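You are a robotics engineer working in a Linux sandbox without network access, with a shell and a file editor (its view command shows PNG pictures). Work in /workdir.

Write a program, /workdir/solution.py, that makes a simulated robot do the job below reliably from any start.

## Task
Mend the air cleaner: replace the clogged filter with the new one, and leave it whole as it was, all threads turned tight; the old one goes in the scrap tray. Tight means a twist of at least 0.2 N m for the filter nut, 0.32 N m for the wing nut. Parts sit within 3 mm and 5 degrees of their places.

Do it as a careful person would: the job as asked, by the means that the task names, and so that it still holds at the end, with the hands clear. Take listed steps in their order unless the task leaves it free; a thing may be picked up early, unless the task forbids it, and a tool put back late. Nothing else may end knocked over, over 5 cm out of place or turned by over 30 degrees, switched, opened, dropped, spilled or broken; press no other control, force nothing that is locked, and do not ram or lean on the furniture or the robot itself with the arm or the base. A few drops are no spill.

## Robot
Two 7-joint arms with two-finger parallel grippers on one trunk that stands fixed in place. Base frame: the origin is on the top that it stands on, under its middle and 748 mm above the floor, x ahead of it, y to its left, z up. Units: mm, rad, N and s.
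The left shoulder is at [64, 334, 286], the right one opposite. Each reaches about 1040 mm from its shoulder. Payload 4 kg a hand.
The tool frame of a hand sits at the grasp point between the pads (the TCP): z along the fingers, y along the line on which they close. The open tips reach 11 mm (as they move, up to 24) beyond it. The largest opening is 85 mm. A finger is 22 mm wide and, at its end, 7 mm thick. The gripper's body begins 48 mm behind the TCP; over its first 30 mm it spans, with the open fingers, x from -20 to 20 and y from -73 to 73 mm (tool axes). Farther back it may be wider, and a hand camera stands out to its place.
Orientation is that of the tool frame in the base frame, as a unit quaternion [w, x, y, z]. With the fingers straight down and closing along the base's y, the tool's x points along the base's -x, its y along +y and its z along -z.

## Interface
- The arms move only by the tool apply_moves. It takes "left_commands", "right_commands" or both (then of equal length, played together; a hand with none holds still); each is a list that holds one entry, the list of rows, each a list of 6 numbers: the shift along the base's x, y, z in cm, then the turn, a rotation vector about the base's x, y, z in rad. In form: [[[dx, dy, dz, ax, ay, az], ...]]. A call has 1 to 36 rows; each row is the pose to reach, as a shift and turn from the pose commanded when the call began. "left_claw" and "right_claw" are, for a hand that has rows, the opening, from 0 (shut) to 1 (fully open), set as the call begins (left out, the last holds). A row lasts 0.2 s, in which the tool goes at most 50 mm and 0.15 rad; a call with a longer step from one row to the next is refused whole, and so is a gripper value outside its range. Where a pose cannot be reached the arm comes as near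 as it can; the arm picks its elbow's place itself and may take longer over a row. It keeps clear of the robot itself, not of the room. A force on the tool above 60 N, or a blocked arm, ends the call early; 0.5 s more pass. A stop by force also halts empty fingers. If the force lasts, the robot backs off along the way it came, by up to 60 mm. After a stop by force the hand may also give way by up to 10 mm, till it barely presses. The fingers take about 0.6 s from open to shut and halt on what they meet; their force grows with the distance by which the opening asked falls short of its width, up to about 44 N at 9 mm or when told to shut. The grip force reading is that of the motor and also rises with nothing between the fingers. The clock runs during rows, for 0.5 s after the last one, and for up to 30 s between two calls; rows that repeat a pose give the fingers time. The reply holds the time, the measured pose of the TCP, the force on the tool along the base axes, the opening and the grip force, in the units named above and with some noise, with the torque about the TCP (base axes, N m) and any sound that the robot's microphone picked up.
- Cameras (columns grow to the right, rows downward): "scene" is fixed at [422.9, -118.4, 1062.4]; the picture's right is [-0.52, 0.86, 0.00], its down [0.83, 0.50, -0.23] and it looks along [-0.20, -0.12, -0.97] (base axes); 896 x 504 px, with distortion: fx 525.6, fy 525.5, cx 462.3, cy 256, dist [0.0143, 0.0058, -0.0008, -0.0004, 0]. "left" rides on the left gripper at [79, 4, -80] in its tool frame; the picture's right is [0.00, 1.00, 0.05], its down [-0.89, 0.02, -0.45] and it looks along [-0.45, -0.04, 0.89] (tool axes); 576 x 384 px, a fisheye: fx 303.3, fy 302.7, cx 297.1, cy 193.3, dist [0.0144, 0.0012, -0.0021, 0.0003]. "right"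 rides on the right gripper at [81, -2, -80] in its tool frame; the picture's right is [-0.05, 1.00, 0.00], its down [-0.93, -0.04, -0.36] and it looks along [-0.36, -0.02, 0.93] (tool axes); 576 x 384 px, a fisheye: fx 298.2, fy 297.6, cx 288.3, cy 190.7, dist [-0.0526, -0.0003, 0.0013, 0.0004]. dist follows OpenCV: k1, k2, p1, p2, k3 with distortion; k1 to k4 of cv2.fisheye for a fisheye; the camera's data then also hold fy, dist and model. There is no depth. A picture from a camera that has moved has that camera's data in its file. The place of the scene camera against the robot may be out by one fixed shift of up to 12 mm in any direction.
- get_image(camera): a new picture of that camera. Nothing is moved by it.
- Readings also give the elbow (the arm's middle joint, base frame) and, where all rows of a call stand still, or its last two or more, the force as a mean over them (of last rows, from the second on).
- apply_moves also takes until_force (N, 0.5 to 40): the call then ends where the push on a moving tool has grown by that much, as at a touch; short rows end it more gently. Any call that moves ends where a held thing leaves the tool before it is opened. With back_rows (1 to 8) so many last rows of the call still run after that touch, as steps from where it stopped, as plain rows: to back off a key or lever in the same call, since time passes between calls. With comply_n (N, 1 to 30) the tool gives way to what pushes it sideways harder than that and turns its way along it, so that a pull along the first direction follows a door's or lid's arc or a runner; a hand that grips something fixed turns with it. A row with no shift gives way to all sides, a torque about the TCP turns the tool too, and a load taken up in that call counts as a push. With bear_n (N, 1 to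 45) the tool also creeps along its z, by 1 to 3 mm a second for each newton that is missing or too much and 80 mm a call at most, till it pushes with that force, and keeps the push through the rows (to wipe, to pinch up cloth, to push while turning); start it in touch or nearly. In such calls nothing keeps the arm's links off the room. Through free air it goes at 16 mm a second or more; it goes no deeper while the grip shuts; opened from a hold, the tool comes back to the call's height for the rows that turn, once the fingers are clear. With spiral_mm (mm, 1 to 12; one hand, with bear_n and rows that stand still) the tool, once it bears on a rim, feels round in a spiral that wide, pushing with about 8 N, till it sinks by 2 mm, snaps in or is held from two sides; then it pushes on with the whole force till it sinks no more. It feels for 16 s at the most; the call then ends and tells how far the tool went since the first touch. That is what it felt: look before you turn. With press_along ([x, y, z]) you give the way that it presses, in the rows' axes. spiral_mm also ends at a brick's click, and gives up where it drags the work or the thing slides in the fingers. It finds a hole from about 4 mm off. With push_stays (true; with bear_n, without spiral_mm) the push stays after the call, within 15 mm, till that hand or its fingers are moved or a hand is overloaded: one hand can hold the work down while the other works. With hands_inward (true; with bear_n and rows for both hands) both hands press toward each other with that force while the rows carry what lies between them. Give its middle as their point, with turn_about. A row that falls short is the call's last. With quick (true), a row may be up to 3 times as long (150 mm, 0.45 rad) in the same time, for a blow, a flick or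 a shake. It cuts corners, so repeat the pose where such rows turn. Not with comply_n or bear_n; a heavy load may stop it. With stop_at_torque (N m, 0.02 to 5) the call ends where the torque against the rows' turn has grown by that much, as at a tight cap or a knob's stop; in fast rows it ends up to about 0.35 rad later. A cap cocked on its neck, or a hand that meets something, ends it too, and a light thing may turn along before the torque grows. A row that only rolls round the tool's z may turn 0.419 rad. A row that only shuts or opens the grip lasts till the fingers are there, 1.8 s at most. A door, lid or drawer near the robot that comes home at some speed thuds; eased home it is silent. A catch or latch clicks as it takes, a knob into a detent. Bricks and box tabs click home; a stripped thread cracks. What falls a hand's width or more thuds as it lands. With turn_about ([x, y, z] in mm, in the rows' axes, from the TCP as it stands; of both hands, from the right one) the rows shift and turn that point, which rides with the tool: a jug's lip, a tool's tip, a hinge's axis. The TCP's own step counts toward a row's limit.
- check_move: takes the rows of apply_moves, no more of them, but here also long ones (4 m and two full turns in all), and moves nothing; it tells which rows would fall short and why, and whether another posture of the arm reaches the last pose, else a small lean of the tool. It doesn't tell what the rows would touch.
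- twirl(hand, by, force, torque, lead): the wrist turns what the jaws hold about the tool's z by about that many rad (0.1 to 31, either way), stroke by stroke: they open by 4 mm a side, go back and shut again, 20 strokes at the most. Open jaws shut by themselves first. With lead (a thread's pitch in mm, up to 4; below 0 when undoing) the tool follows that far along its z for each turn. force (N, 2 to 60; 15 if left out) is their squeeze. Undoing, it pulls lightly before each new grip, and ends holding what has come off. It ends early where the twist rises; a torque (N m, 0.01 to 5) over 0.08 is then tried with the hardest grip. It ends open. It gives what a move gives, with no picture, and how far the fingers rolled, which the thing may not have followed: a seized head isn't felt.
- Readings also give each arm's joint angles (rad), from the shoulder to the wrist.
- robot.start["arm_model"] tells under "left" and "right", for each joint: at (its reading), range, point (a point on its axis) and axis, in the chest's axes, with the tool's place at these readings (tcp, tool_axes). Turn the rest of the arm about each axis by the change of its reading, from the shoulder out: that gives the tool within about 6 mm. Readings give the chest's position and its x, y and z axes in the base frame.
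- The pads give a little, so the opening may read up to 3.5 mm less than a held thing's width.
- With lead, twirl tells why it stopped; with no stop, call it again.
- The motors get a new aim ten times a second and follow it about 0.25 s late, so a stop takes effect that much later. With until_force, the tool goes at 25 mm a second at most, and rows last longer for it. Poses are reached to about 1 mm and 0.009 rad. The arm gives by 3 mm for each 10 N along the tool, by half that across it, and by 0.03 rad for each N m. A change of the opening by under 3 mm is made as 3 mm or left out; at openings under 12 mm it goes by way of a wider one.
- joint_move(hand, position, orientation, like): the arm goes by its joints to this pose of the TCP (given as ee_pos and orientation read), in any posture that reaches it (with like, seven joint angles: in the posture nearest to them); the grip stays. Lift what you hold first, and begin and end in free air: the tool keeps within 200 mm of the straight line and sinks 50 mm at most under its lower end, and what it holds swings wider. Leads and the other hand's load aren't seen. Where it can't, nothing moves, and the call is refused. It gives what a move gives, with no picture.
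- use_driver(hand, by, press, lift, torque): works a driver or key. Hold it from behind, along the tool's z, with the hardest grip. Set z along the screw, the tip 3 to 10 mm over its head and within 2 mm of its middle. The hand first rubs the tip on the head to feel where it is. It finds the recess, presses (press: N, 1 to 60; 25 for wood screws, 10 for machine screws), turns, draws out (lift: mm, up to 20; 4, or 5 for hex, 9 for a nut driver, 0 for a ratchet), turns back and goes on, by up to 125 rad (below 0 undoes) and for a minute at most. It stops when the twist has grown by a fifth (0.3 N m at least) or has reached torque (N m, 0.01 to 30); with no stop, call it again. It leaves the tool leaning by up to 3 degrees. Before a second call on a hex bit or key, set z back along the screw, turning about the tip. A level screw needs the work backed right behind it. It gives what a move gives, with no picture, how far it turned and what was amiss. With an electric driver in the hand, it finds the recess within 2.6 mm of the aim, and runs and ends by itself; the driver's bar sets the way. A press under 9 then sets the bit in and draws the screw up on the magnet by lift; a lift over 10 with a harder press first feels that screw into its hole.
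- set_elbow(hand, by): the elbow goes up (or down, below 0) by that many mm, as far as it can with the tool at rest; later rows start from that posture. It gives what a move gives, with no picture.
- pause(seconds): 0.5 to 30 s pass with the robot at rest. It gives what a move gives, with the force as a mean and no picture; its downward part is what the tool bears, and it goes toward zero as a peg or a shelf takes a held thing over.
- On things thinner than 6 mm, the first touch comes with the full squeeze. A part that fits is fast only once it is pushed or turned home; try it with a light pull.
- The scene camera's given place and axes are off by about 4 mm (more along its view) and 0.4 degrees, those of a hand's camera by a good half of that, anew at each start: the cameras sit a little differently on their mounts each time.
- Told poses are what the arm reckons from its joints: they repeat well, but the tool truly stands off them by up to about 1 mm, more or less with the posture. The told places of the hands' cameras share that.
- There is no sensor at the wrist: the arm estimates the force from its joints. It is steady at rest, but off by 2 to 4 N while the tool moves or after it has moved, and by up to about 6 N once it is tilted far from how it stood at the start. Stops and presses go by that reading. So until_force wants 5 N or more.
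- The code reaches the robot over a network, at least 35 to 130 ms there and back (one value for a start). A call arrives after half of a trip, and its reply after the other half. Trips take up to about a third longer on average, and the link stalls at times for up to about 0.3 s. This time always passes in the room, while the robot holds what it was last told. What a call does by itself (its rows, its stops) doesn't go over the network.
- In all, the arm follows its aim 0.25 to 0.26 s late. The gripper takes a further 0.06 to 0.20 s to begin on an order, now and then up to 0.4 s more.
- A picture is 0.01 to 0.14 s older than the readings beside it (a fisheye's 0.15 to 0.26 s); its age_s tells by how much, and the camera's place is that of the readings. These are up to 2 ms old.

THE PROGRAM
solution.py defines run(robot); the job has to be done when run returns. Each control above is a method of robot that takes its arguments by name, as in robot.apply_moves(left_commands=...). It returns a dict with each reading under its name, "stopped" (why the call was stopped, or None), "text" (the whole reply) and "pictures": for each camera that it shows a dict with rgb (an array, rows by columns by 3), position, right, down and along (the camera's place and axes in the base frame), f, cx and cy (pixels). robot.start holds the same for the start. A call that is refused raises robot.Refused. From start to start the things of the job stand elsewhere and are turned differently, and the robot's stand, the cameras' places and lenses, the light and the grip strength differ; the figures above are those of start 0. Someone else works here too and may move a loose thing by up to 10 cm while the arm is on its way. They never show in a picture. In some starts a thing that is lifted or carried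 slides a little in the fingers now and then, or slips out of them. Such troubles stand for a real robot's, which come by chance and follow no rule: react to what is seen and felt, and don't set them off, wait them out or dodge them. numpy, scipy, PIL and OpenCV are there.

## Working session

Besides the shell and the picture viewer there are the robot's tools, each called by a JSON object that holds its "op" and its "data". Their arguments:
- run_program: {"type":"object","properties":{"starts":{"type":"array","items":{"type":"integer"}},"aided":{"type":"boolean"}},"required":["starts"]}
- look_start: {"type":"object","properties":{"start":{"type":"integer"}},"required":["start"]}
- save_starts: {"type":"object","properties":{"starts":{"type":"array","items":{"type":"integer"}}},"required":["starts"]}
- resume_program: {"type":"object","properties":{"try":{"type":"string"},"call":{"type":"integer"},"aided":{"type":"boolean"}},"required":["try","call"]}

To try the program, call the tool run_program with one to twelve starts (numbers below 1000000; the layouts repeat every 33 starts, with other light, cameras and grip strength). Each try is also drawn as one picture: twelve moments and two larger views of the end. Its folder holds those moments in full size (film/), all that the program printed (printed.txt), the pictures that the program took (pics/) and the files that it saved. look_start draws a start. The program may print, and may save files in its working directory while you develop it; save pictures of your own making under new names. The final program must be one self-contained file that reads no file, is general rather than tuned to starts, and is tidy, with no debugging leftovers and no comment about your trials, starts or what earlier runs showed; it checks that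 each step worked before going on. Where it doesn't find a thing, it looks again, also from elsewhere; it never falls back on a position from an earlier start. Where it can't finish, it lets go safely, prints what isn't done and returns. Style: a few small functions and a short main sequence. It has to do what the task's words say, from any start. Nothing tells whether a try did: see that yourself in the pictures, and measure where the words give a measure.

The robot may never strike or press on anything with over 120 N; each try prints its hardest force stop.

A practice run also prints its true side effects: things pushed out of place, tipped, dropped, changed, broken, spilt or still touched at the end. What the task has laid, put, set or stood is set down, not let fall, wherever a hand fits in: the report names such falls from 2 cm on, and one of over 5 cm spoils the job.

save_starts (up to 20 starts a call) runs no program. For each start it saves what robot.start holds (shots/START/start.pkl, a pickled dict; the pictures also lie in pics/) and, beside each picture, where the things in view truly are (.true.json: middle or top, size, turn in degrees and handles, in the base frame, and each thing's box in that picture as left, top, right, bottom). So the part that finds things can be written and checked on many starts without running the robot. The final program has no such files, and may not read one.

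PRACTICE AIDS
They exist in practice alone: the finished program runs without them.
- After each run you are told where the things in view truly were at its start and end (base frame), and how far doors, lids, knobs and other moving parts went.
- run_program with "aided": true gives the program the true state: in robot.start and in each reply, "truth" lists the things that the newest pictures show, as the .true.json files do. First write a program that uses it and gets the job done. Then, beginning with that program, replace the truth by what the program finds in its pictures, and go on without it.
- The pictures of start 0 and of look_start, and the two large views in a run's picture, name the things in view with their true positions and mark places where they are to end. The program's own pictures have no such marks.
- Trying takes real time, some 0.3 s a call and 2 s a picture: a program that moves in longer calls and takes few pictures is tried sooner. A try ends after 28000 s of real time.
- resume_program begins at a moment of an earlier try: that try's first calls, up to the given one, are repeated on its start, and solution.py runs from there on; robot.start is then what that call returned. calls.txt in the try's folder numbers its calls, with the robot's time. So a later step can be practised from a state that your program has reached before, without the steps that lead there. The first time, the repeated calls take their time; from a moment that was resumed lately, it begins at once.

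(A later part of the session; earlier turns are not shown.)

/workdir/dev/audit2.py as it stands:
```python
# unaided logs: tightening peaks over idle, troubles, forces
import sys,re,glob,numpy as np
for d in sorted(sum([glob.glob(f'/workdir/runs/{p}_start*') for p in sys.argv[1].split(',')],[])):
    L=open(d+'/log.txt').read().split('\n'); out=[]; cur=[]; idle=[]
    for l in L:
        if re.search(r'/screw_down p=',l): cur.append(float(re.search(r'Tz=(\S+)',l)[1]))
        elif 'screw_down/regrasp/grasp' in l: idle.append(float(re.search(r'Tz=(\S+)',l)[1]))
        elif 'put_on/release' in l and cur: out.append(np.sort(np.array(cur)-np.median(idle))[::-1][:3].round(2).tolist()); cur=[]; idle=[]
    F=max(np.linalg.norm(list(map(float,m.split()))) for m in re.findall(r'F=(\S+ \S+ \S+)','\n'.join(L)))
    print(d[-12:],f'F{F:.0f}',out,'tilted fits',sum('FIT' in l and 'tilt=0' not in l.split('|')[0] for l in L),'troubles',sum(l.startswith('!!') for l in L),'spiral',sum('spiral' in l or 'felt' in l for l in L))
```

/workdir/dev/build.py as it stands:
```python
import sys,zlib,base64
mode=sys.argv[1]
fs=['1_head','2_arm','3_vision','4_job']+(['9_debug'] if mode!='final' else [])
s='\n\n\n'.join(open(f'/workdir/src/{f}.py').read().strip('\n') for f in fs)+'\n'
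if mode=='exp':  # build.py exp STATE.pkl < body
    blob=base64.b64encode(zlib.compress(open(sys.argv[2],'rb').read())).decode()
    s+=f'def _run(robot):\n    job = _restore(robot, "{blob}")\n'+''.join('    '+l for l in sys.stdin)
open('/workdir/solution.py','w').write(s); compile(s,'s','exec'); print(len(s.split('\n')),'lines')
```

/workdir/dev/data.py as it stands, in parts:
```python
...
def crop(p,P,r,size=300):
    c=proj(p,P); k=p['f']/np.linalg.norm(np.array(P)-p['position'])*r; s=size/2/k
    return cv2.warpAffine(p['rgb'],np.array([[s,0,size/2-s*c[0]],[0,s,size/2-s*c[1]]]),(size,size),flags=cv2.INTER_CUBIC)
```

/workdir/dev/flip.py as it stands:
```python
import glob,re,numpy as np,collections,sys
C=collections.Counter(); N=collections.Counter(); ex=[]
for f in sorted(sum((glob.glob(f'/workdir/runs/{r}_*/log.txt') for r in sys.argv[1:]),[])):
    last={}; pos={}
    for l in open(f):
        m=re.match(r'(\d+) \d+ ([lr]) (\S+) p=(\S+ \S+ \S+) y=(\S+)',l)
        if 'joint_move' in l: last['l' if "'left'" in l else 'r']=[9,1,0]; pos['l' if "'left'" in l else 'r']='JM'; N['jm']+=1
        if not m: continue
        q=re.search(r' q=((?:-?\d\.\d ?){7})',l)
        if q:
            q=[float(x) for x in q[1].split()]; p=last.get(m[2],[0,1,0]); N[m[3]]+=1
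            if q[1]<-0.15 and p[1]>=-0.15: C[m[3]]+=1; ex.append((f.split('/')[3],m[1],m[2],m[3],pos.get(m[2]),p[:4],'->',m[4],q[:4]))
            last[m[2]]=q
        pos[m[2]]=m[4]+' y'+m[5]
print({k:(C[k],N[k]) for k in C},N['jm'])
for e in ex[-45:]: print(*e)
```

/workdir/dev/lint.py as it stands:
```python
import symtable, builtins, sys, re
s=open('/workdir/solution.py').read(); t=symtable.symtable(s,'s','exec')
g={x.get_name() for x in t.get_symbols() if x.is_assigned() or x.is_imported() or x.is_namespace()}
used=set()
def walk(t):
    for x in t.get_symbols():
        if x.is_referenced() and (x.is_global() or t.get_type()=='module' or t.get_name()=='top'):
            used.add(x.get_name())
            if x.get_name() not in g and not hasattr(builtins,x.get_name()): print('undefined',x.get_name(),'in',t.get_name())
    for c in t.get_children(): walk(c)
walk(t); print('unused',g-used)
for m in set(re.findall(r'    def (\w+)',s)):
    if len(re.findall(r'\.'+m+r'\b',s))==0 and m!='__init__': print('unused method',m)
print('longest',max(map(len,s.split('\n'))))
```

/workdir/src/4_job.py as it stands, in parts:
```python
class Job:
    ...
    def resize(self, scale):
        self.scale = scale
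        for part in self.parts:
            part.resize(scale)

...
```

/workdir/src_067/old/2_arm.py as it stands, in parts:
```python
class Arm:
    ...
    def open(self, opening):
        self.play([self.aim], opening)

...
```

{"op": "run_program", "data": {"starts": [7007,7040,7073,7106,7139,7172]}}

```text
start 7007: the program ran to its end; ended at 942 s after 508 calls; force stops 0; side effects: none; picture: runs/071_start7007/film.png
truly, at the start (base frame, mm): new filter middle [65.0, -205.0, 28.0], turned -153.0 degrees; filter cover middle [179.0, -138.0, 93.0], turned 93.0 degrees; wing nut middle [179.0, -138.0, 151.0], turned 93.0 degrees; cleaner scrap top [134.0, 109.0, 2.0], turned 104.0 degrees
truly, at the end (base frame, mm): filter cover middle [180.0, -138.0, 93.0], turned 94.0 degrees; wing nut middle [179.0, -138.0, 151.0], turned -156.0 degrees; clogged filter middle [133.0, 111.0, 32.0], turned 36.0 degrees; cleaner scrap top [135.0, 109.0, 2.0], turned 104.0 degrees
END cpu 57

start 7040: the program ran to its end; ended at 1087 s after 674 calls; force stops 0; side effects: none; picture: runs/071_start7040/film.png
truly, at the start (base frame, mm): new filter middle [65.0, -205.0, 28.0], turned -152.0 degrees; filter cover middle [179.0, -138.0, 93.0], turned 93.0 degrees; wing nut middle [179.0, -138.0, 151.0], turned 93.0 degrees; cleaner scrap top [134.0, 109.0, 2.0], turned 104.0 degrees
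truly, at the end (base frame, mm): filter cover middle [180.0, -137.0, 93.0], turned 93.0 degrees; wing nut middle [179.0, -138.0, 151.0], turned -171.0 degrees; clogged filter middle [130.0, 110.0, 32.0], turned 66.0 degrees
END cpu 47

start 7073: the program ran to its end; ended at 915 s after 487 calls; force stops 0; side effects: none; picture: runs/071_start7073/film.png
truly, at the start (base frame, mm): new filter middle [65.0, -205.0, 28.0], turned -153.0 degrees; filter cover middle [179.0, -138.0, 93.0], turned 93.0 degrees; wing nut middle [179.0, -138.0, 151.0], turned 93.0 degrees; cleaner scrap top [134.0, 109.0, 2.0], turned 104.0 degrees
truly, at the end (base frame, mm): filter cover middle [179.0, -138.0, 93.0], turned 93.0 degrees; wing nut middle [179.0, -138.0, 151.0], turned -159.0 degrees; clogged filter middle [134.0, 110.0, 32.0], turned 65.0 degrees; cleaner scrap top [134.0, 109.0, 2.0], turned 104.0 degrees
END cpu 43

start 7106: the program ran to its end; ended at 951 s after 489 calls; force stops 0; side effects: none; picture: runs/071_start7106/film.png
truly, at the start (base frame, mm): new filter middle [65.0, -205.0, 28.0], turned -153.0 degrees; filter cover middle [179.0, -138.0, 93.0], turned 93.0 degrees; wing nut middle [179.0, -138.0, 151.0], turned 93.0 degrees; cleaner scrap top [134.0, 109.0, 2.0], turned 104.0 degrees
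truly, at the end (base frame, mm): filter cover middle [179.0, -138.0, 93.0], turned 93.0 degrees; wing nut middle [179.0, -138.0, 151.0], turned -163.0 degrees; clogged filter middle [133.0, 109.0, 32.0], turned 65.0 degrees; cleaner scrap top [134.0, 109.0, 2.0], turned 104.0 degrees
382 put_on: the fingers did not get the wing nut
END cpu 59

start 7139: the program ran to its end; ended at 888 s after 446 calls; force stops 0; side effects: none; picture: runs/071_start7139/film.png
truly, at the start (base frame, mm): new filter middle [65.0, -205.0, 28.0], turned -153.0 degrees; filter cover middle [179.0, -138.0, 93.0], turned 93.0 degrees; wing nut middle [179.0, -138.0, 151.0], turned 93.0 degrees; cleaner scrap top [134.0, 109.0, 2.0], turned 104.0 degrees
truly, at the end (base frame, mm): filter cover middle [179.0, -138.0, 93.0], turned 94.0 degrees; wing nut middle [179.0, -138.0, 151.0], turned -148.0 degrees; clogged filter middle [134.0, 108.0, 32.0], turned 66.0 degrees
END cpu 40

start 7172: the program ran to its end; ended at 949 s after 480 calls; force stops 0; side effects: none; picture: runs/071_start7172/film.png
truly, at the start (base frame, mm): new filter middle [65.0, -205.0, 28.0], turned -152.0 degrees; filter cover middle [179.0, -138.0, 93.0], turned 93.0 degrees; wing nut middle [179.0, -138.0, 151.0], turned 93.0 degrees; cleaner scrap top [134.0, 109.0, 2.0], turned 104.0 degrees
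truly, at the end (base frame, mm): filter cover middle [179.0, -138.0, 93.0], turned 93.0 degrees; wing nut middle [179.0, -138.0, 151.0], turned -155.0 degrees; clogged filter middle [132.0, 110.0, 32.0], turned 66.0 degrees; cleaner scrap top [134.0, 109.0, 2.0], turned 104.0 degrees
END cpu 42
```

```bash
cd /workdir; cp final_071.py solution.py; for s in 7007 7040 7073 7106 7139 7172; do r=071_start$s; echo $r; awk '/^== .*put_on new/{f=1} /^== .*put_on filter nut/{f=0} f' runs/$r/log.txt | grep -v "touch p\|align p\|look p\|release" | awk '/ check /{n++; last=$0; next} {if(n) print "   checks failed:", n, substr(last, index(last,"(row"), 70); n=0; print}' | cut -c1-170 | head -14; done; python dev/audit2.py 071; python dev/flip.py 071
```

```text
071_start7007
== 268 put_on new filter bench=-2.2 scale=1.011 stud=179.7 -137.6 -2.89 0.25
270 538 r approach/park/travel p=200.0 -700.4 399.5 y=-1.19 F=1 -0 0 Tz=0.06 w=85.2 q=-0.6 0.2 0.9 1.4 -0.2 1.6 0.2
   checks failed: 45 (row 29: the arm would meet the other arm; short by 8.0 mm and 0.0 rad
317 550 l pick/approach/travel p=299.1 518.3 230.0 y=-0.56 F=-2 1 1 Tz=-0.19 w=84.8 q=-0.7 0.1 -0.1 2.0 0.0 1.0 1.2
318 559 l pick/approach/travel p=93.6 -26.4 159.6 y=-0.56 F=0 0 0 Tz=-0.11 w=84.8 q=1.0 0.4 -0.6 2.0 0.3 0.8 -1.2
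319 561 l pick/approach/travel p=67.5 -199.7 148.0 y=-0.56 F=-0 1 -1 Tz=-0.22 w=84.8 q=1.3 0.7 -0.5 1.4 0.4 1.1 -1.3
322 FIT new filter x1 0.67/1.01 at 65 -205 28 yaw=0 tilt=0 1s 
322 FIT new filter x1 0.00/0.00 at 67 -202 30 yaw=0 tilt=0 0s 
326 572 l put_on/pick/grasp p=64.9 -204.5 62.5 y=-0.56 F=-1 -0 1 Tz=-0.20 w=56.4
328 577 l put_on/lower_onto_stud/travel p=179.5 -136.7 227.7 y=-0.00 F=-2 1 -0 Tz=-0.19 w=56.4 q=1.1 0.5 -0.4 1.5 0.2 1.2 -1.5
332 589 l put_on/lower_onto_stud p=179.4 -137.6 110.6 y=0.00 F=-1 -0 2 Tz=-0.16 w=56.4 q=1.1 0.7 -0.3 1.6 0.3 0.9 -1.6 the left tool went since the first touch: [-1.4, 0.
337 596 l put_on/feel_top p=179.6 -138.1 146.2 y=0.00 F=-2 0 2 Tz=-0.17 w=13.9
339 598 l put_on/feel_top p=179.9 -137.5 161.4 y=0.00 F=-3 -1 0 Tz=-0.30 w=13.9
071_start7040
== 255 put_on new filter bench=-1.9 scale=1.013 stud=178.9 -137.2 -2.89 0.25
257 514 r approach/park/travel p=199.7 -700.3 400.9 y=-1.20 F=0 -0 1 Tz=-0.02 w=85.1 q=-0.7 0.2 0.6 1.4 -0.1 1.6 0.2
   checks failed: 48 (row 25: the arm would meet the robot's body; short by 16.0 mm and 0.0
307 530 l pick/approach/travel p=362.6 289.8 272.8 y=1.20 F=1 2 -0 Tz=-0.14 w=85.1 q=0.1 0.0 0.0 1.9 0.0 1.2 -1.3
308 538 l pick/approach/travel p=59.3 -199.7 128.4 y=0.98 l=-0.08 F=2 0 0 Tz=-0.10 w=85.1 q=1.5 0.7 -0.2 1.4 0.2 1.1 -2.7
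309 542 l pick/approach/travel p=58.7 -198.7 108.8 y=-0.56 l=-0.60 F=1 1 -0 Tz=0.01 w=85.1 q=1.7 0.7 -0.4 1.8 1.1 0.9 -2.2
312 FIT new filter x1 0.19/0.52 at 50 -151 29 yaw=0 tilt=0 0s 
312 FIT new filter x1 0.00/0.00 at 66 -205 30 yaw=0 tilt=0 0s 
   checks failed: 10 (row 5: the arm would meet the other arm; short by 0.0 mm and 0.07 rad
324 549 l look_round/overlook/travel p=201.2 -249.2 251.0 y=0.00 F=-1 -2 -1 Tz=0.10 w=85.1 q=1.1 0.8 -0.5 0.9 0.4 1.5 -1.5
328 552 l look_round/overlook/travel p=200.7 -158.7 251.0 y=0.00 F=1 0 0 Tz=0.01 w=85.1 q=1.0 0.6 -0.6 1.3 0.3 1.3 -1.5
330 FIT new filter x2 0.75/0.83 at 48 -143 29 yaw=0 tilt=0 2s 
330 FIT new filter x2 0.00/0.00 at 66 -205 30 yaw=0 tilt=0 0s 
332 559 l pick/approach/travel p=48.3 -142.5 148.0 y=-1.20 F=0 -0 0 Tz=0.11 w=85.1 q=1.1 0.7 -0.8 1.6 0.6 1.1 -0.9
071_start7073
== 255 put_on new filter bench=-2.3 scale=1.013 stud=179.5 -137.7 -2.89 0.25
257 498 r approach/park/travel p=200.4 -700.0 399.8 y=-1.21 F=1 1 0 Tz=-0.09 w=84.9 q=-1.3 0.2 -0.1 1.3 0.0 1.6 -0.0
259 506 l pick/approach/travel p=268.4 108.7 211.3 y=-1.27 F=0 0 1 Tz=0.13 w=85.1 q=0.4 0.1 -0.5 2.1 0.1 1.0 0.4
260 512 l pick/approach/travel p=66.2 -202.6 109.3 y=-2.56 F=-1 -0 1 Tz=0.27 w=85.1 q=1.2 0.9 -0.8 1.4 0.6 1.1 0.5
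263 FIT new filter x1 0.86/1.21 at 65 -206 28 yaw=0 tilt=0 1s 
263 FIT new filter x1 0.00/0.00 at 66 -203 30 yaw=0 tilt=0 0s 
267 520 l put_on/pick/grasp p=64.3 -206.4 62.2 y=-2.57 F=-0 0 2 Tz=0.33 w=55.9
269 528 l put_on/lower_onto_stud/travel p=179.7 -138.2 227.3 y=-0.01 F=0 0 -0 Tz=0.04 w=55.9 q=1.2 0.5 -0.2 1.5 0.1 1.2 -1.4
277 542 l put_on/feel_top p=179.4 -137.2 145.8 y=0.00 F=-0 0 1 Tz=0.17 w=13.6
279 544 l put_on/feel_top p=179.4 -136.7 160.7 y=0.00 F=-0 -0 1 Tz=0.03 w=13.6
071_start7106
== 257 put_on new filter bench=-1.6 scale=1.011 stud=179.8 -137.6 -2.89 0.25
259 498 r approach/park/travel p=200.1 -699.6 399.5 y=-1.20 F=0 -0 1 Tz=-0.12 w=84.8 q=-1.0 0.2 0.3 1.4 -0.1 1.6 0.1
261 506 l pick/approach/travel p=265.9 106.9 211.4 y=-1.27 F=2 2 2 Tz=0.03 w=85.2 q=0.4 0.1 -0.5 2.1 0.1 1.0 0.4
262 512 l pick/approach/travel p=64.9 -205.1 109.0 y=-2.56 F=1 0 4 Tz=0.04 w=85.2 q=1.2 0.9 -0.7 1.4 0.6 1.1 0.5
265 FIT new filter x1 0.84/1.20 at 65 -206 29 yaw=0 tilt=0 1s 
265 FIT new filter x1 0.00/0.00 at 66 -205 30 yaw=0 tilt=0 0s 
269 521 l put_on/pick/grasp p=64.8 -206.6 64.1 y=-2.57 F=2 0 6 Tz=0.06 w=56.0
271 528 l put_on/lower_onto_stud/travel p=180.4 -137.5 230.2 y=-0.00 F=3 1 2 Tz=0.03 w=56.0 q=1.2 0.5 -0.2 1.5 0.1 1.2 -1.4
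279 542 l put_on/feel_top p=179.6 -137.9 146.6 y=-0.01 F=2 0 5 Tz=0.10 w=14.0
281 544 l put_on/feel_top p=179.4 -137.4 161.4 y=-0.01 F=-0 2 3 Tz=0.00 w=14.0
071_start7139
== 255 put_on new filter bench=-2.2 scale=1.009 stud=178.6 -137.8 -2.89 0.25
257 494 r approach/park/travel p=200.4 -699.5 399.8 y=-1.19 F=1 -1 -0 Tz=0.13 w=85.1 q=-0.8 0.2 0.5 1.4 -0.1 1.6 0.1
259 502 l pick/approach/travel p=266.3 107.1 209.8 y=-1.27 F=-1 -0 3 Tz=0.00 w=85.1 q=0.4 0.1 -0.5 2.1 0.1 0.9 0.3
260 508 l pick/approach/travel p=66.5 -204.8 108.7 y=-2.56 F=2 0 4 Tz=0.19 w=85.1 q=1.1 0.9 -0.8 1.4 0.6 1.1 0.5
263 FIT new filter x1 0.85/1.18 at 64 -206 28 yaw=0 tilt=0 1s 
263 FIT new filter x1 0.00/0.00 at 67 -205 30 yaw=0 tilt=0 0s 
267 516 l put_on/pick/grasp p=64.2 -205.9 63.1 y=-2.56 F=0 -2 5 Tz=0.00 w=56.0
269 524 l put_on/lower_onto_stud/travel p=178.4 -137.7 228.5 y=0.00 F=2 0 2 Tz=0.02 w=56.0 q=1.2 0.5 -0.2 1.5 0.1 1.2 -1.4
277 537 l put_on/feel_top p=178.8 -137.2 146.0 y=0.00 F=1 -1 2 Tz=-0.04 w=14.0
279 540 l put_on/feel_top p=178.8 -137.3 161.1 y=0.00 F=0 -0 -1 Tz=0.09 w=14.0
071_start7172
== 255 put_on new filter bench=-2.4 scale=1.011 stud=179.2 -137.5 -2.89 0.25
257 517 r approach/park/travel p=201.5 -699.3 400.0 y=-1.20 F=0 -1 1 Tz=-0.14 w=85.1 q=-1.1 0.2 0.2 1.4 -0.0 1.6 0.0
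259 525 l pick/approach/travel p=264.5 105.0 209.3 y=-1.27 F=1 0 0 Tz=-0.05 w=85.1 q=0.4 0.1 -0.5 2.1 0.1 1.0 0.4
260 531 l pick/approach/travel p=64.9 -207.2 108.3 y=-2.56 F=1 0 0 Tz=0.10 w=85.1 q=1.2 0.9 -0.7 1.4 0.6 1.1 0.6
263 FIT new filter x1 0.82/1.18 at 65 -206 28 yaw=0 tilt=0 1s 
263 FIT new filter x1 0.00/0.00 at 66 -207 30 yaw=0 tilt=0 0s 
267 540 l put_on/pick/grasp p=64.6 -206.0 62.8 y=-2.56 F=0 2 -1 Tz=0.00 w=55.9
269 548 l put_on/lower_onto_stud/travel p=178.9 -138.0 228.0 y=-0.01 F=-1 1 -2 Tz=0.00 w=55.9 q=1.2 0.5 -0.2 1.5 0.1 1.2 -1.4
277 562 l put_on/feel_top p=179.0 -137.8 145.8 y=0.00 F=2 0 0 Tz=-0.10 w=13.7
279 565 l put_on/feel_top p=179.9 -137.4 160.7 y=0.00 F=1 -0 -0 Tz=-0.23 w=14.1
71_start7007 F12 [[0.68, 0.66, 0.57], [0.92, 0.73, 0.72]] tilted fits 1 troubles 0 spiral 0
71_start7040 F13 [[1.03, 0.94, 0.72], [0.84, 0.55, 0.5]] tilted fits 0 troubles 0 spiral 0
71_start7073 F10 [[1.03, 0.83, 0.31], [0.92, 0.76, 0.56]] tilted fits 0 troubles 0 spiral 0
71_start7106 F12 [[1.08, 1.02, 0.37], [0.78, 0.75, 0.66]] tilted fits 1 troubles 1 spiral 0
71_start7139 F12 [[0.96, 0.77, 0.43], [0.74, 0.57, 0.55]] tilted fits 0 troubles 0 spiral 0
71_start7172 F13 [[1.01, 0.72, 0.67], [0.93, 0.76, 0.65]] tilted fits 0 troubles 0 spiral 0
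{'survey/travel': (9, 24)} 1
071_start7007 2 r survey/travel None [0, 1, 0] -> 299.3 -420.0 400.0 [0.7, -0.3, 0.8, 1.7]
071_start7007 6 l survey/travel None [0, 1, 0] -> 298.9 420.3 399.5 [0.2, -0.2, 0.5, 1.7]
071_start7040 2 r survey/travel None [0, 1, 0] -> 300.1 -420.3 400.1 [0.1, -0.2, 0.4, 1.7]
071_start7040 6 l survey/travel None [0, 1, 0] -> 299.6 419.9 400.2 [0.5, -0.2, 0.7, 1.7]
071_start7073 6 l survey/travel None [0, 1, 0] -> 299.5 419.9 400.2 [0.6, -0.2, 0.7, 1.7]
071_start7106 2 r survey/travel None [0, 1, 0] -> 299.4 -420.0 400.2 [0.9, -0.3, 0.9, 1.7]
071_start7106 6 l survey/travel None [0, 1, 0] -> 299.6 419.9 400.0 [0.3, -0.2, 0.5, 1.7]
071_start7139 6 l survey/travel None [0, 1, 0] -> 300.0 420.4 400.3 [0.2, -0.2, 0.4, 1.7]
071_start7172 6 l survey/travel None [0, 1, 0] -> 299.4 420.1 399.7 [0.5, -0.2, 0.7, 1.7]
```

```bash
cd /workdir; awk '/^== .*put_on wing/{f=1} f' runs/071_start7106/log.txt | cut -c1-190 | head -50
```

```text
== 371 put_on wing nut bench=-1.6 scale=1.011 stud=179.8 -137.6 -2.89 0.25
373 720 l pick/approach/travel p=241.1 -285.9 68.9 y=-1.19 F=2 0 4 Tz=0.00 w=85.2 q=1.4 1.0 0.3 1.0 -0.3 1.2 0.0
374 721 l pick/approach/touch p=241.1 -286.0 69.4 y=-1.19 F=2 0 4 Tz=0.01 w=85.2
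375 722 l approach/look_closely/look p=241.1 -286.0 69.4 y=-1.19 F=2 0 4 Tz=0.01 w=85.2
376 FIT wing nut x1 0.66/0.93 at 241 -286 9 yaw=22 tilt=0 1s 
376 FIT wing nut x1 0.00/0.00 at 241 -286 9 yaw=22 tilt=0 0s 
377 724 l put_on/pick/align p=241.1 -286.0 69.4 y=-1.19 F=2 0 4 Tz=0.01 w=35.6
378 725 l put_on/pick/align p=241.1 -286.0 69.4 y=-1.19 F=2 0 4 Tz=0.01 w=35.6
379 728 l put_on/pick/touch p=241.4 -285.9 23.7 y=-1.19 F=2 1 4 Tz=0.07 w=35.6
380 729 l put_on/pick/grasp p=241.4 -285.8 23.6 y=-1.19 F=2 1 4 Tz=0.06 w=0.0
381 730 l pick/grasp/release p=241.8 -285.9 24.1 y=-1.19 F=2 -0 2 Tz=-0.03 w=56.4
382 731 l pick/grasp/release p=241.7 -286.1 69.2 y=-1.19 F=2 -1 1 Tz=0.03 w=56.4
!! put_on: the fingers did not get the wing nut
384 735 l look_round/overlook/travel p=250.7 -239.2 251.8 y=-0.00 F=1 0 2 Tz=-0.03 w=56.4 q=1.5 0.8 0.6 0.9 -0.4 1.5 -1.0
385 736 l look_round/overlook/look p=251.1 -239.1 251.6 y=-0.00 F=-0 -0 3 Tz=-0.04 w=85.2
388 737 l look_round/overlook/travel p=277.0 -229.7 251.6 y=-0.00 F=2 -1 2 Tz=0.06 w=85.2 q=1.4 0.8 0.6 0.9 -0.4 1.5 -1.0
389 738 l look_round/overlook/look p=277.1 -229.7 251.6 y=-0.00 F=1 0 3 Tz=0.11 w=85.2
390 FIT wing nut x2 0.58/0.81 at 268 -372 9 yaw=202 tilt=0 15s 
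390 FIT wing nut x2 0.14/0.39 at 179 -135 178 yaw=245 tilt=-1 1s 
392 758 l pick/approach/travel p=266.6 -365.2 71.1 y=-1.20 l=-0.40 F=2 -0 2 Tz=-0.04 w=85.2 q=1.4 1.0 0.2 1.2 -0.3 0.6 0.1
393 758 l pick/approach/touch p=266.1 -365.2 71.1 y=-1.20 l=-0.40 F=2 -0 2 Tz=-0.10 w=85.2
394 759 l approach/look_closely/look p=266.1 -365.4 71.0 y=-1.20 l=-0.40 F=2 -0 2 Tz=-0.10 w=85.2
395 FIT wing nut x1 0.68/0.94 at 267 -370 9 yaw=24 tilt=0 1s 
395 FIT wing nut x1 0.00/0.00 at 268 -372 9 yaw=202 tilt=0 0s 
396 762 l put_on/pick/align p=266.2 -365.4 70.9 y=-1.20 l=-0.40 F=2 -0 2 Tz=-0.10 w=36.0
397 762 l put_on/pick/align p=264.9 -364.3 70.8 y=-1.15 l=-0.40 F=3 -1 4 Tz=-0.13 w=35.6
398 765 l put_on/pick/touch p=264.9 -364.3 25.0 y=-1.15 l=-0.40 F=2 -0 3 Tz=-0.07 w=35.6
399 766 l put_on/pick/grasp p=265.1 -364.4 25.6 y=-1.15 l=-0.40 F=2 -0 4 Tz=-0.06 w=17.9
401 768 l stow/set_down/travel p=253.2 -293.9 52.9 y=-1.27 l=-0.40 F=3 -0 5 Tz=-0.13 w=17.9 q=1.3 0.8 0.1 1.5 -0.2 0.4 0.2
402 771 l stow/set_down/touch p=253.9 -295.4 25.4 y=-1.27 l=-0.40 F=2 0 4 Tz=-0.08 w=17.9 TOUCH
403 772 l stow/set_down/release p=253.2 -293.8 25.5 y=-1.27 l=-0.40 F=1 -1 3 Tz=0.02 w=56.4
404 773 l stow/set_down/release p=248.1 -276.9 67.0 y=-1.27 l=-0.40 F=3 -1 2 Tz=-0.13 w=56.4
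405 774 l set_down/look_closely/look p=248.1 -277.2 66.9 y=-1.27 l=-0.40 F=3 -1 2 Tz=-0.16 w=85.2
406 FIT wing nut x1 0.69/0.92 at 255 -300 9 yaw=17 tilt=0 1s 
406 FIT wing nut x1 0.00/0.00 at 255 -300 9 yaw=17 tilt=0 0s 
408 780 l pick/approach/travel p=254.6 -300.2 69.1 y=-1.27 F=3 1 4 Tz=0.05 w=85.2 q=1.3 1.1 0.1 0.9 -0.1 1.2 0.1
409 781 l pick/approach/touch p=254.9 -300.5 69.9 y=-1.27 F=3 1 4 Tz=0.03 w=85.2
410 782 l approach/look_closely/look p=254.9 -300.5 69.9 y=-1.27 F=3 1 4 Tz=0.03 w=85.2
411 FIT wing nut x1 0.65/0.88 at 255 -301 9 yaw=17 tilt=0 1s 
411 FIT wing nut x1 0.00/0.00 at 255 -300 9 yaw=17 tilt=0 0s 
412 784 l put_on/pick/align p=254.9 -300.5 69.8 y=-1.27 F=3 2 4 Tz=0.03 w=35.6
413 785 l put_on/pick/align p=254.9 -300.5 69.9 y=-1.27 F=3 2 4 Tz=0.02 w=35.6
414 788 l put_on/pick/touch p=254.4 -300.2 23.5 y=-1.27 F=1 1 4 Tz=0.00 w=35.6
415 790 l put_on/pick/grasp p=254.4 -300.3 23.8 y=-1.27 F=2 0 4 Tz=0.11 w=17.9
417 794 l put_on/lower_onto_stud/travel p=178.8 -137.5 188.6 y=0.00 F=2 -0 2 Tz=0.06 w=17.9 q=1.6 0.5 0.5 1.6 -0.3 1.1 -1.1
421 check find_stroke/roll_limit/count_reachable left hand would fall short: row 26.. (row 26: the arm would meet the robot's body; short by 1.0 mm and 0.122 rad; another posture of the arm 
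422 check find_stroke/roll_limit/count_reachable left hand would fall short: row 26.. (row 26: the arm would meet the robot's body; short by 1.0 mm and 0.122 rad; another posture of the arm 
423 check find_stroke/roll_limit/count_reachable left hand would fall short: row 26.. (row 26: the arm would meet the robot's body; short by 1.0 mm and 0.122 rad; another posture of the arm 
424 795 l put_on/lower_onto_stud/align p=179.2 -137.7 188.3 y=0.00 F=2 0 2 Tz=-0.09 w=17.9
425 796 l put_on/lower_onto_stud/align p=179.7 -137.9 188.7 y=0.25 F=2 -1 1 Tz=0.03 w=17.9
```

```bash
cd /workdir; python dev/build.py final; python dev/lint.py; cmp solution.py final_071.py && echo same; rm -rf src_071; cp -r src src_071; grep -n "open(\|pickle\|truth\|_log" solution.py; ls -d runs/*start70{13,14,15,16,17,18,19,20,21,22,23,24} 2>/dev/null
```

```text
1226 lines
unused {'run'}
longest 120
same
```

{"op": "run_program", "data": {"starts": [7013,7014,7015,7016,7017,7018,7019,7020,7021,7022,7023,7024]}}

```text
start 7013: the program ran to its end; ended at 963 s after 462 calls; force stops 0; side effects: none; picture: runs/072_start7013/film.png
truly, at the start (base frame, mm): new filter middle [220.0, 385.0, 28.0], turned 139.0 degrees; filter cover middle [121.0, 164.0, 91.0], turned -85.0 degrees; wing nut middle [121.0, 164.0, 147.0], turned -85.0 degrees; cleaner scrap top [139.0, -148.0, 3.0], turned -83.0 degrees; leaflet middle [428.0, 75.0, 122.0], turned -102.0 degrees; scrap tray middle [139.0, -148.0, 16.0], turned -83.0 degrees
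truly, at the end (base frame, mm): new filter middle [121.0, 164.0, 75.0], turned 61.0 degrees; filter cover middle [122.0, 164.0, 91.0], turned -79.0 degrees; filter nut middle [121.0, 164.0, 112.0], turned -52.0 degrees; wing nut middle [121.0, 164.0, 147.0], turned -4.0 degrees; clogged filter middle [139.0, -147.0, 32.0], turned -50.0 degrees

start 7014: the program ran to its end; ended at 884 s after 446 calls; force stops 0; side effects: none; picture: runs/072_start7014/film.png
truly, at the start (base frame, mm): new filter middle [281.0, 163.0, 22.0], turned -4.0 degrees; filter cover middle [209.0, 301.0, 89.0], turned 86.0 degrees; wing nut middle [209.0, 301.0, 149.0], turned 86.0 degrees; cleaner scrap top [166.0, 581.0, -5.0], turned 100.0 degrees; scrap tray middle [166.0, 581.0, 9.0], turned 100.0 degrees
truly, at the end (base frame, mm): new filter middle [209.0, 302.0, 72.0], turned -70.0 degrees; filter cover middle [209.0, 302.0, 89.0], turned 67.0 degrees; filter nut middle [209.0, 301.0, 111.0], turned 76.0 degrees; wing nut middle [209.0, 301.0, 149.0], turned 42.0 degrees; clogged filter middle [163.0, 582.0, 26.0], turned -76.0 degrees; scrap tray middle [166.0, 581.0, 9.0], turned 100.0 degrees
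put_aside: the filter cover slipped out of the hand

start 7015: the program ran to its end; ended at 914 s after 465 calls; force stops 0; side effects: none; picture: runs/072_start7015/film.png
truly, at the start (base frame, mm): new filter middle [225.0, 194.0, 22.0], turned -36.0 degrees; filter cover middle [156.0, -65.0, 85.0], turned -89.0 degrees; wing nut middle [156.0, -65.0, 142.0], turned -97.0 degrees; cleaner scrap top [206.0, -307.0, -2.0], turned -90.0 degrees; leaflet middle [429.0, -94.0, 135.0], turned -83.0 degrees; scrap tray middle [206.0, -307.0, 11.0], turned -90.0 degrees
truly, at the end (base frame, mm): filter cover middle [156.0, -66.0, 85.0], turned -101.0 degrees; wing nut middle [156.0, -65.0, 140.0], turned -126.0 degrees; clogged filter middle [202.0, -310.0, 26.0], turned -155.0 degrees; cleaner scrap top [206.0, -308.0, -2.0], turned -90.0 degrees

start 7016: the program ran to its end; ended at 845 s after 465 calls; force stops 0; side effects: none; picture: runs/072_start7016/film.png
truly, at the start (base frame, mm): new filter middle [133.0, 107.0, 28.0], turned -4.0 degrees; filter cover middle [147.0, -42.0, 92.0], turned -91.0 degrees; wing nut middle [147.0, -42.0, 150.0], turned -173.0 degrees; cleaner scrap top [227.0, -324.0, 2.0], turned -107.0 degrees; leaflet middle [481.0, -186.0, 138.0], turned -92.0 degrees; scrap tray middle [227.0, -324.0, 15.0], turned -107.0 degrees
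truly, at the end (base frame, mm): filter cover middle [147.0, -42.0, 92.0], turned -90.0 degrees; wing nut middle [147.0, -42.0, 149.0], turned -64.0 degrees; clogged filter middle [226.0, -325.0, 32.0], turned 117.0 degrees; cleaner scrap top [228.0, -324.0, 2.0], turned -107.0 degrees
scrap: the clogged filter slipped out of the hand

start 7017: the program ran to its end; ended at 984 s after 492 calls; force stops 0; side effects: none; picture: runs/072_start7017/film.png
truly, at the start (base frame, mm): new filter middle [144.0, -246.0, 24.0], turned -70.0 degrees; filter cover middle [216.0, 90.0, 85.0], turned 89.0 degrees; wing nut middle [216.0, 90.0, 139.0], turned 89.0 degrees; cleaner scrap top [250.0, 388.0, -1.0], turned 93.0 degrees; scrap tray middle [250.0, 388.0, 12.0], turned 93.0 degrees
truly, at the end (base frame, mm): new filter middle [216.0, 89.0, 69.0], turned -131.0 degrees; filter cover middle [216.0, 90.0, 85.0], turned 84.0 degrees; filter nut middle [216.0, 90.0, 105.0], turned -135.0 degrees; wing nut middle [216.0, 90.0, 139.0], turned -159.0 degrees; clogged filter middle [250.0, 388.0, 27.0], turned -127.0 degrees; cleaner scrap top [250.0, 388.0, -1.0], turned 93.0 degrees

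start 7018: the program ran to its end; ended at 967 s after 479 calls; force stops 0; side effects: none; picture: runs/072_start7018/film.png
truly, at the start (base frame, mm): new filter middle [99.0, 94.0, 26.0], turned -2.0 degrees; filter cover middle [56.0, -129.0, 87.0], turned -88.0 degrees; wing nut middle [56.0, -129.0, 140.0], turned -88.0 degrees; cleaner scrap top [221.0, -405.0, 1.0], turned -57.0 degrees; leaflet middle [345.0, -46.0, 139.0], turned -86.0 degrees; scrap tray middle [221.0, -405.0, 14.0], turned -57.0 degrees
truly, at the end (base frame, mm): filter cover middle [57.0, -129.0, 87.0], turned -88.0 degrees; wing nut middle [56.0, -129.0, 140.0], turned -33.0 degrees; clogged filter middle [220.0, -404.0, 30.0], turned -108.0 degrees; cleaner scrap top [221.0, -405.0, 1.0], turned -57.0 degrees

start 7019: the program ran to its end; ended at 929 s after 477 calls; force stops 0; side effects: none; picture: runs/072_start7019/film.png
truly, at the start (base frame, mm): new filter middle [78.0, 553.0, 27.0], turned -137.0 degrees; filter cover middle [96.0, 189.0, 94.0], turned -85.0 degrees; wing nut middle [96.0, 189.0, 152.0], turned -85.0 degrees; cleaner scrap top [254.0, -70.0, 1.0], turned -65.0 degrees; scrap tray middle [254.0, -70.0, 15.0], turned -65.0 degrees; leaflet middle [371.0, 324.0, 130.0], turned -68.0 degrees
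truly, at the end (base frame, mm): new filter middle [96.0, 190.0, 76.0], turned -12.0 degrees; filter cover middle [95.0, 190.0, 94.0], turned -85.0 degrees; filter nut middle [96.0, 189.0, 115.0], turned 11.0 degrees; wing nut middle [96.0, 189.0, 152.0], turned -87.0 degrees; clogged filter middle [252.0, -69.0, 31.0], turned -31.0 degrees

start 7020: the program ran to its end; ended at 843 s after 433 calls; force stops 0; side effects: none; picture: runs/072_start7020/film.png
truly, at the start (base frame, mm): new filter middle [227.0, 77.0, 18.0], turned 97.0 degrees; filter cover middle [196.0, 212.0, 78.0], turned 88.0 degrees; wing nut middle [196.0, 212.0, 132.0], turned -178.0 degrees; cleaner scrap top [231.0, 525.0, -5.0], turned 73.0 degrees; scrap tray middle [231.0, 525.0, 9.0], turned 73.0 degrees
truly, at the end (base frame, mm): new filter middle [196.0, 212.0, 63.0], turned 41.0 degrees; filter cover middle [195.0, 212.0, 78.0], turned 88.0 degrees; filter nut middle [196.0, 212.0, 98.0], turned 132.0 degrees; wing nut middle [196.0, 212.0, 131.0], turned 67.0 degrees; clogged filter middle [228.0, 523.0, 23.0], turned -90.0 degrees; scrap tray middle [232.0, 525.0, 9.0], turned 73.0 degrees
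scrap: the clogged filter slipped out of the hand

start 7021: the program ran to its end; ended at 1012 s after 504 calls; force stops 0; side effects: none; picture: runs/072_start7021/film.png
truly, at the start (base frame, mm): new filter middle [203.0, 186.0, 24.0], turned 108.0 degrees; filter cover middle [119.0, 81.0, 86.0], turned -90.0 degrees; wing nut middle [119.0, 81.0, 140.0], turned -90.0 degrees; cleaner scrap top [154.0, -176.0, -1.0], turned -106.0 degrees; leaflet middle [404.0, 15.0, 130.0], turned -104.0 degrees; scrap tray middle [154.0, -176.0, 12.0], turned -106.0 degrees
truly, at the end (base frame, mm): new filter middle [119.0, 82.0, 69.0], turned 34.0 degrees; filter cover middle [120.0, 82.0, 86.0], turned -90.0 degrees; filter nut middle [119.0, 81.0, 106.0], turned -25.0 degrees; wing nut middle [119.0, 81.0, 140.0], turned -1.0 degrees; clogged filter middle [152.0, -178.0, 28.0], turned -71.0 degrees; cleaner scrap top [154.0, -176.0, -1.0], turned -106.0 degrees

start 7022: the program ran to its end; ended at 851 s after 446 calls; force stops 0; side effects: none; picture: runs/072_start7022/film.png
truly, at the start (base frame, mm): new filter middle [124.0, 191.0, 25.0], turned -39.0 degrees; filter cover middle [147.0, 65.0, 92.0], turned -89.0 degrees; wing nut middle [147.0, 65.0, 151.0], turned -89.0 degrees; cleaner scrap top [70.0, -169.0, -2.0], turned -102.0 degrees; leaflet middle [475.0, 134.0, 137.0], turned -77.0 degrees
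truly, at the end (base frame, mm): new filter middle [148.0, 65.0, 75.0], turned -99.0 degrees; filter cover middle [148.0, 65.0, 92.0], turned -89.0 degrees; filter nut middle [147.0, 65.0, 114.0], turned -73.0 degrees; wing nut middle [147.0, 65.0, 151.0], turned 29.0 degrees; clogged filter middle [68.0, -172.0, 29.0], turned -34.0 degrees; cleaner scrap top [70.0, -169.0, -2.0], turned -102.0 degrees
put_on: the fingers did not get the filter nut

start 7023: the program ran to its end; ended at 1165 s after 566 calls; force stops 0; side effects: none; picture: runs/072_start7023/film.png
truly, at the start (base frame, mm): new filter middle [185.0, 484.0, 29.0], turned -9.0 degrees; filter cover middle [72.0, 172.0, 92.0], turned -89.0 degrees; wing nut middle [72.0, 172.0, 148.0], turned -60.0 degrees; cleaner scrap top [12.0, -152.0, 3.0], turned -73.0 degrees; leaflet middle [333.0, 177.0, 130.0], turned -92.0 degrees
truly, at the end (base frame, mm): filter cover middle [72.0, 172.0, 92.0], turned -89.0 degrees; wing nut middle [72.0, 172.0, 147.0], turned 134.0 degrees; clogged filter middle [15.0, -149.0, 32.0], turned -81.0 degrees; cleaner scrap top [12.0, -153.0, 3.0], turned -73.0 degrees
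put_aside: the wing nut slipped out of the hand
put_on: the right arm has no way to where it has to go

start 7024: the program ran to its end; ended at 814 s after 438 calls; force stops 0; side effects: none; picture: runs/072_start7024/film.png
truly, at the start (base frame, mm): new filter middle [261.0, -413.0, 22.0], turned 136.0 degrees; filter cover middle [186.0, -226.0, 84.0], turned 83.0 degrees; wing nut middle [186.0, -226.0, 140.0], turned -166.0 degrees; cleaner scrap top [221.0, 76.0, -3.0], turned 127.0 degrees
truly, at the end (base frame, mm): filter cover middle [186.0, -227.0, 84.0], turned 83.0 degrees; wing nut middle [186.0, -226.0, 139.0], turned 95.0 degrees; clogged filter middle [219.0, 78.0, 25.0], turned 26.0 degrees; cleaner scrap top [221.0, 76.0, -3.0], turned 127.0 degrees
```

```bash
cd /workdir; python - <<'E'
from PIL import Image, ImageDraw
import glob
fs=sorted(glob.glob('runs/072_*/film.png'))
W=Image.new('RGB',(4*480,3*270))
for k,f in enumerate(fs):
    im=Image.open(f).convert('RGB').crop((0,620,640,980)).resize((480,270),Image.LANCZOS)
    ImageDraw.Draw(im).text((4,4),f.split('start')[1][:4],fill=(255,0,0))
    W.paste(im,(k%4*480,k//4*270))
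W.save('/tmp/ends072.png')
E
```

```text
(no output)
```

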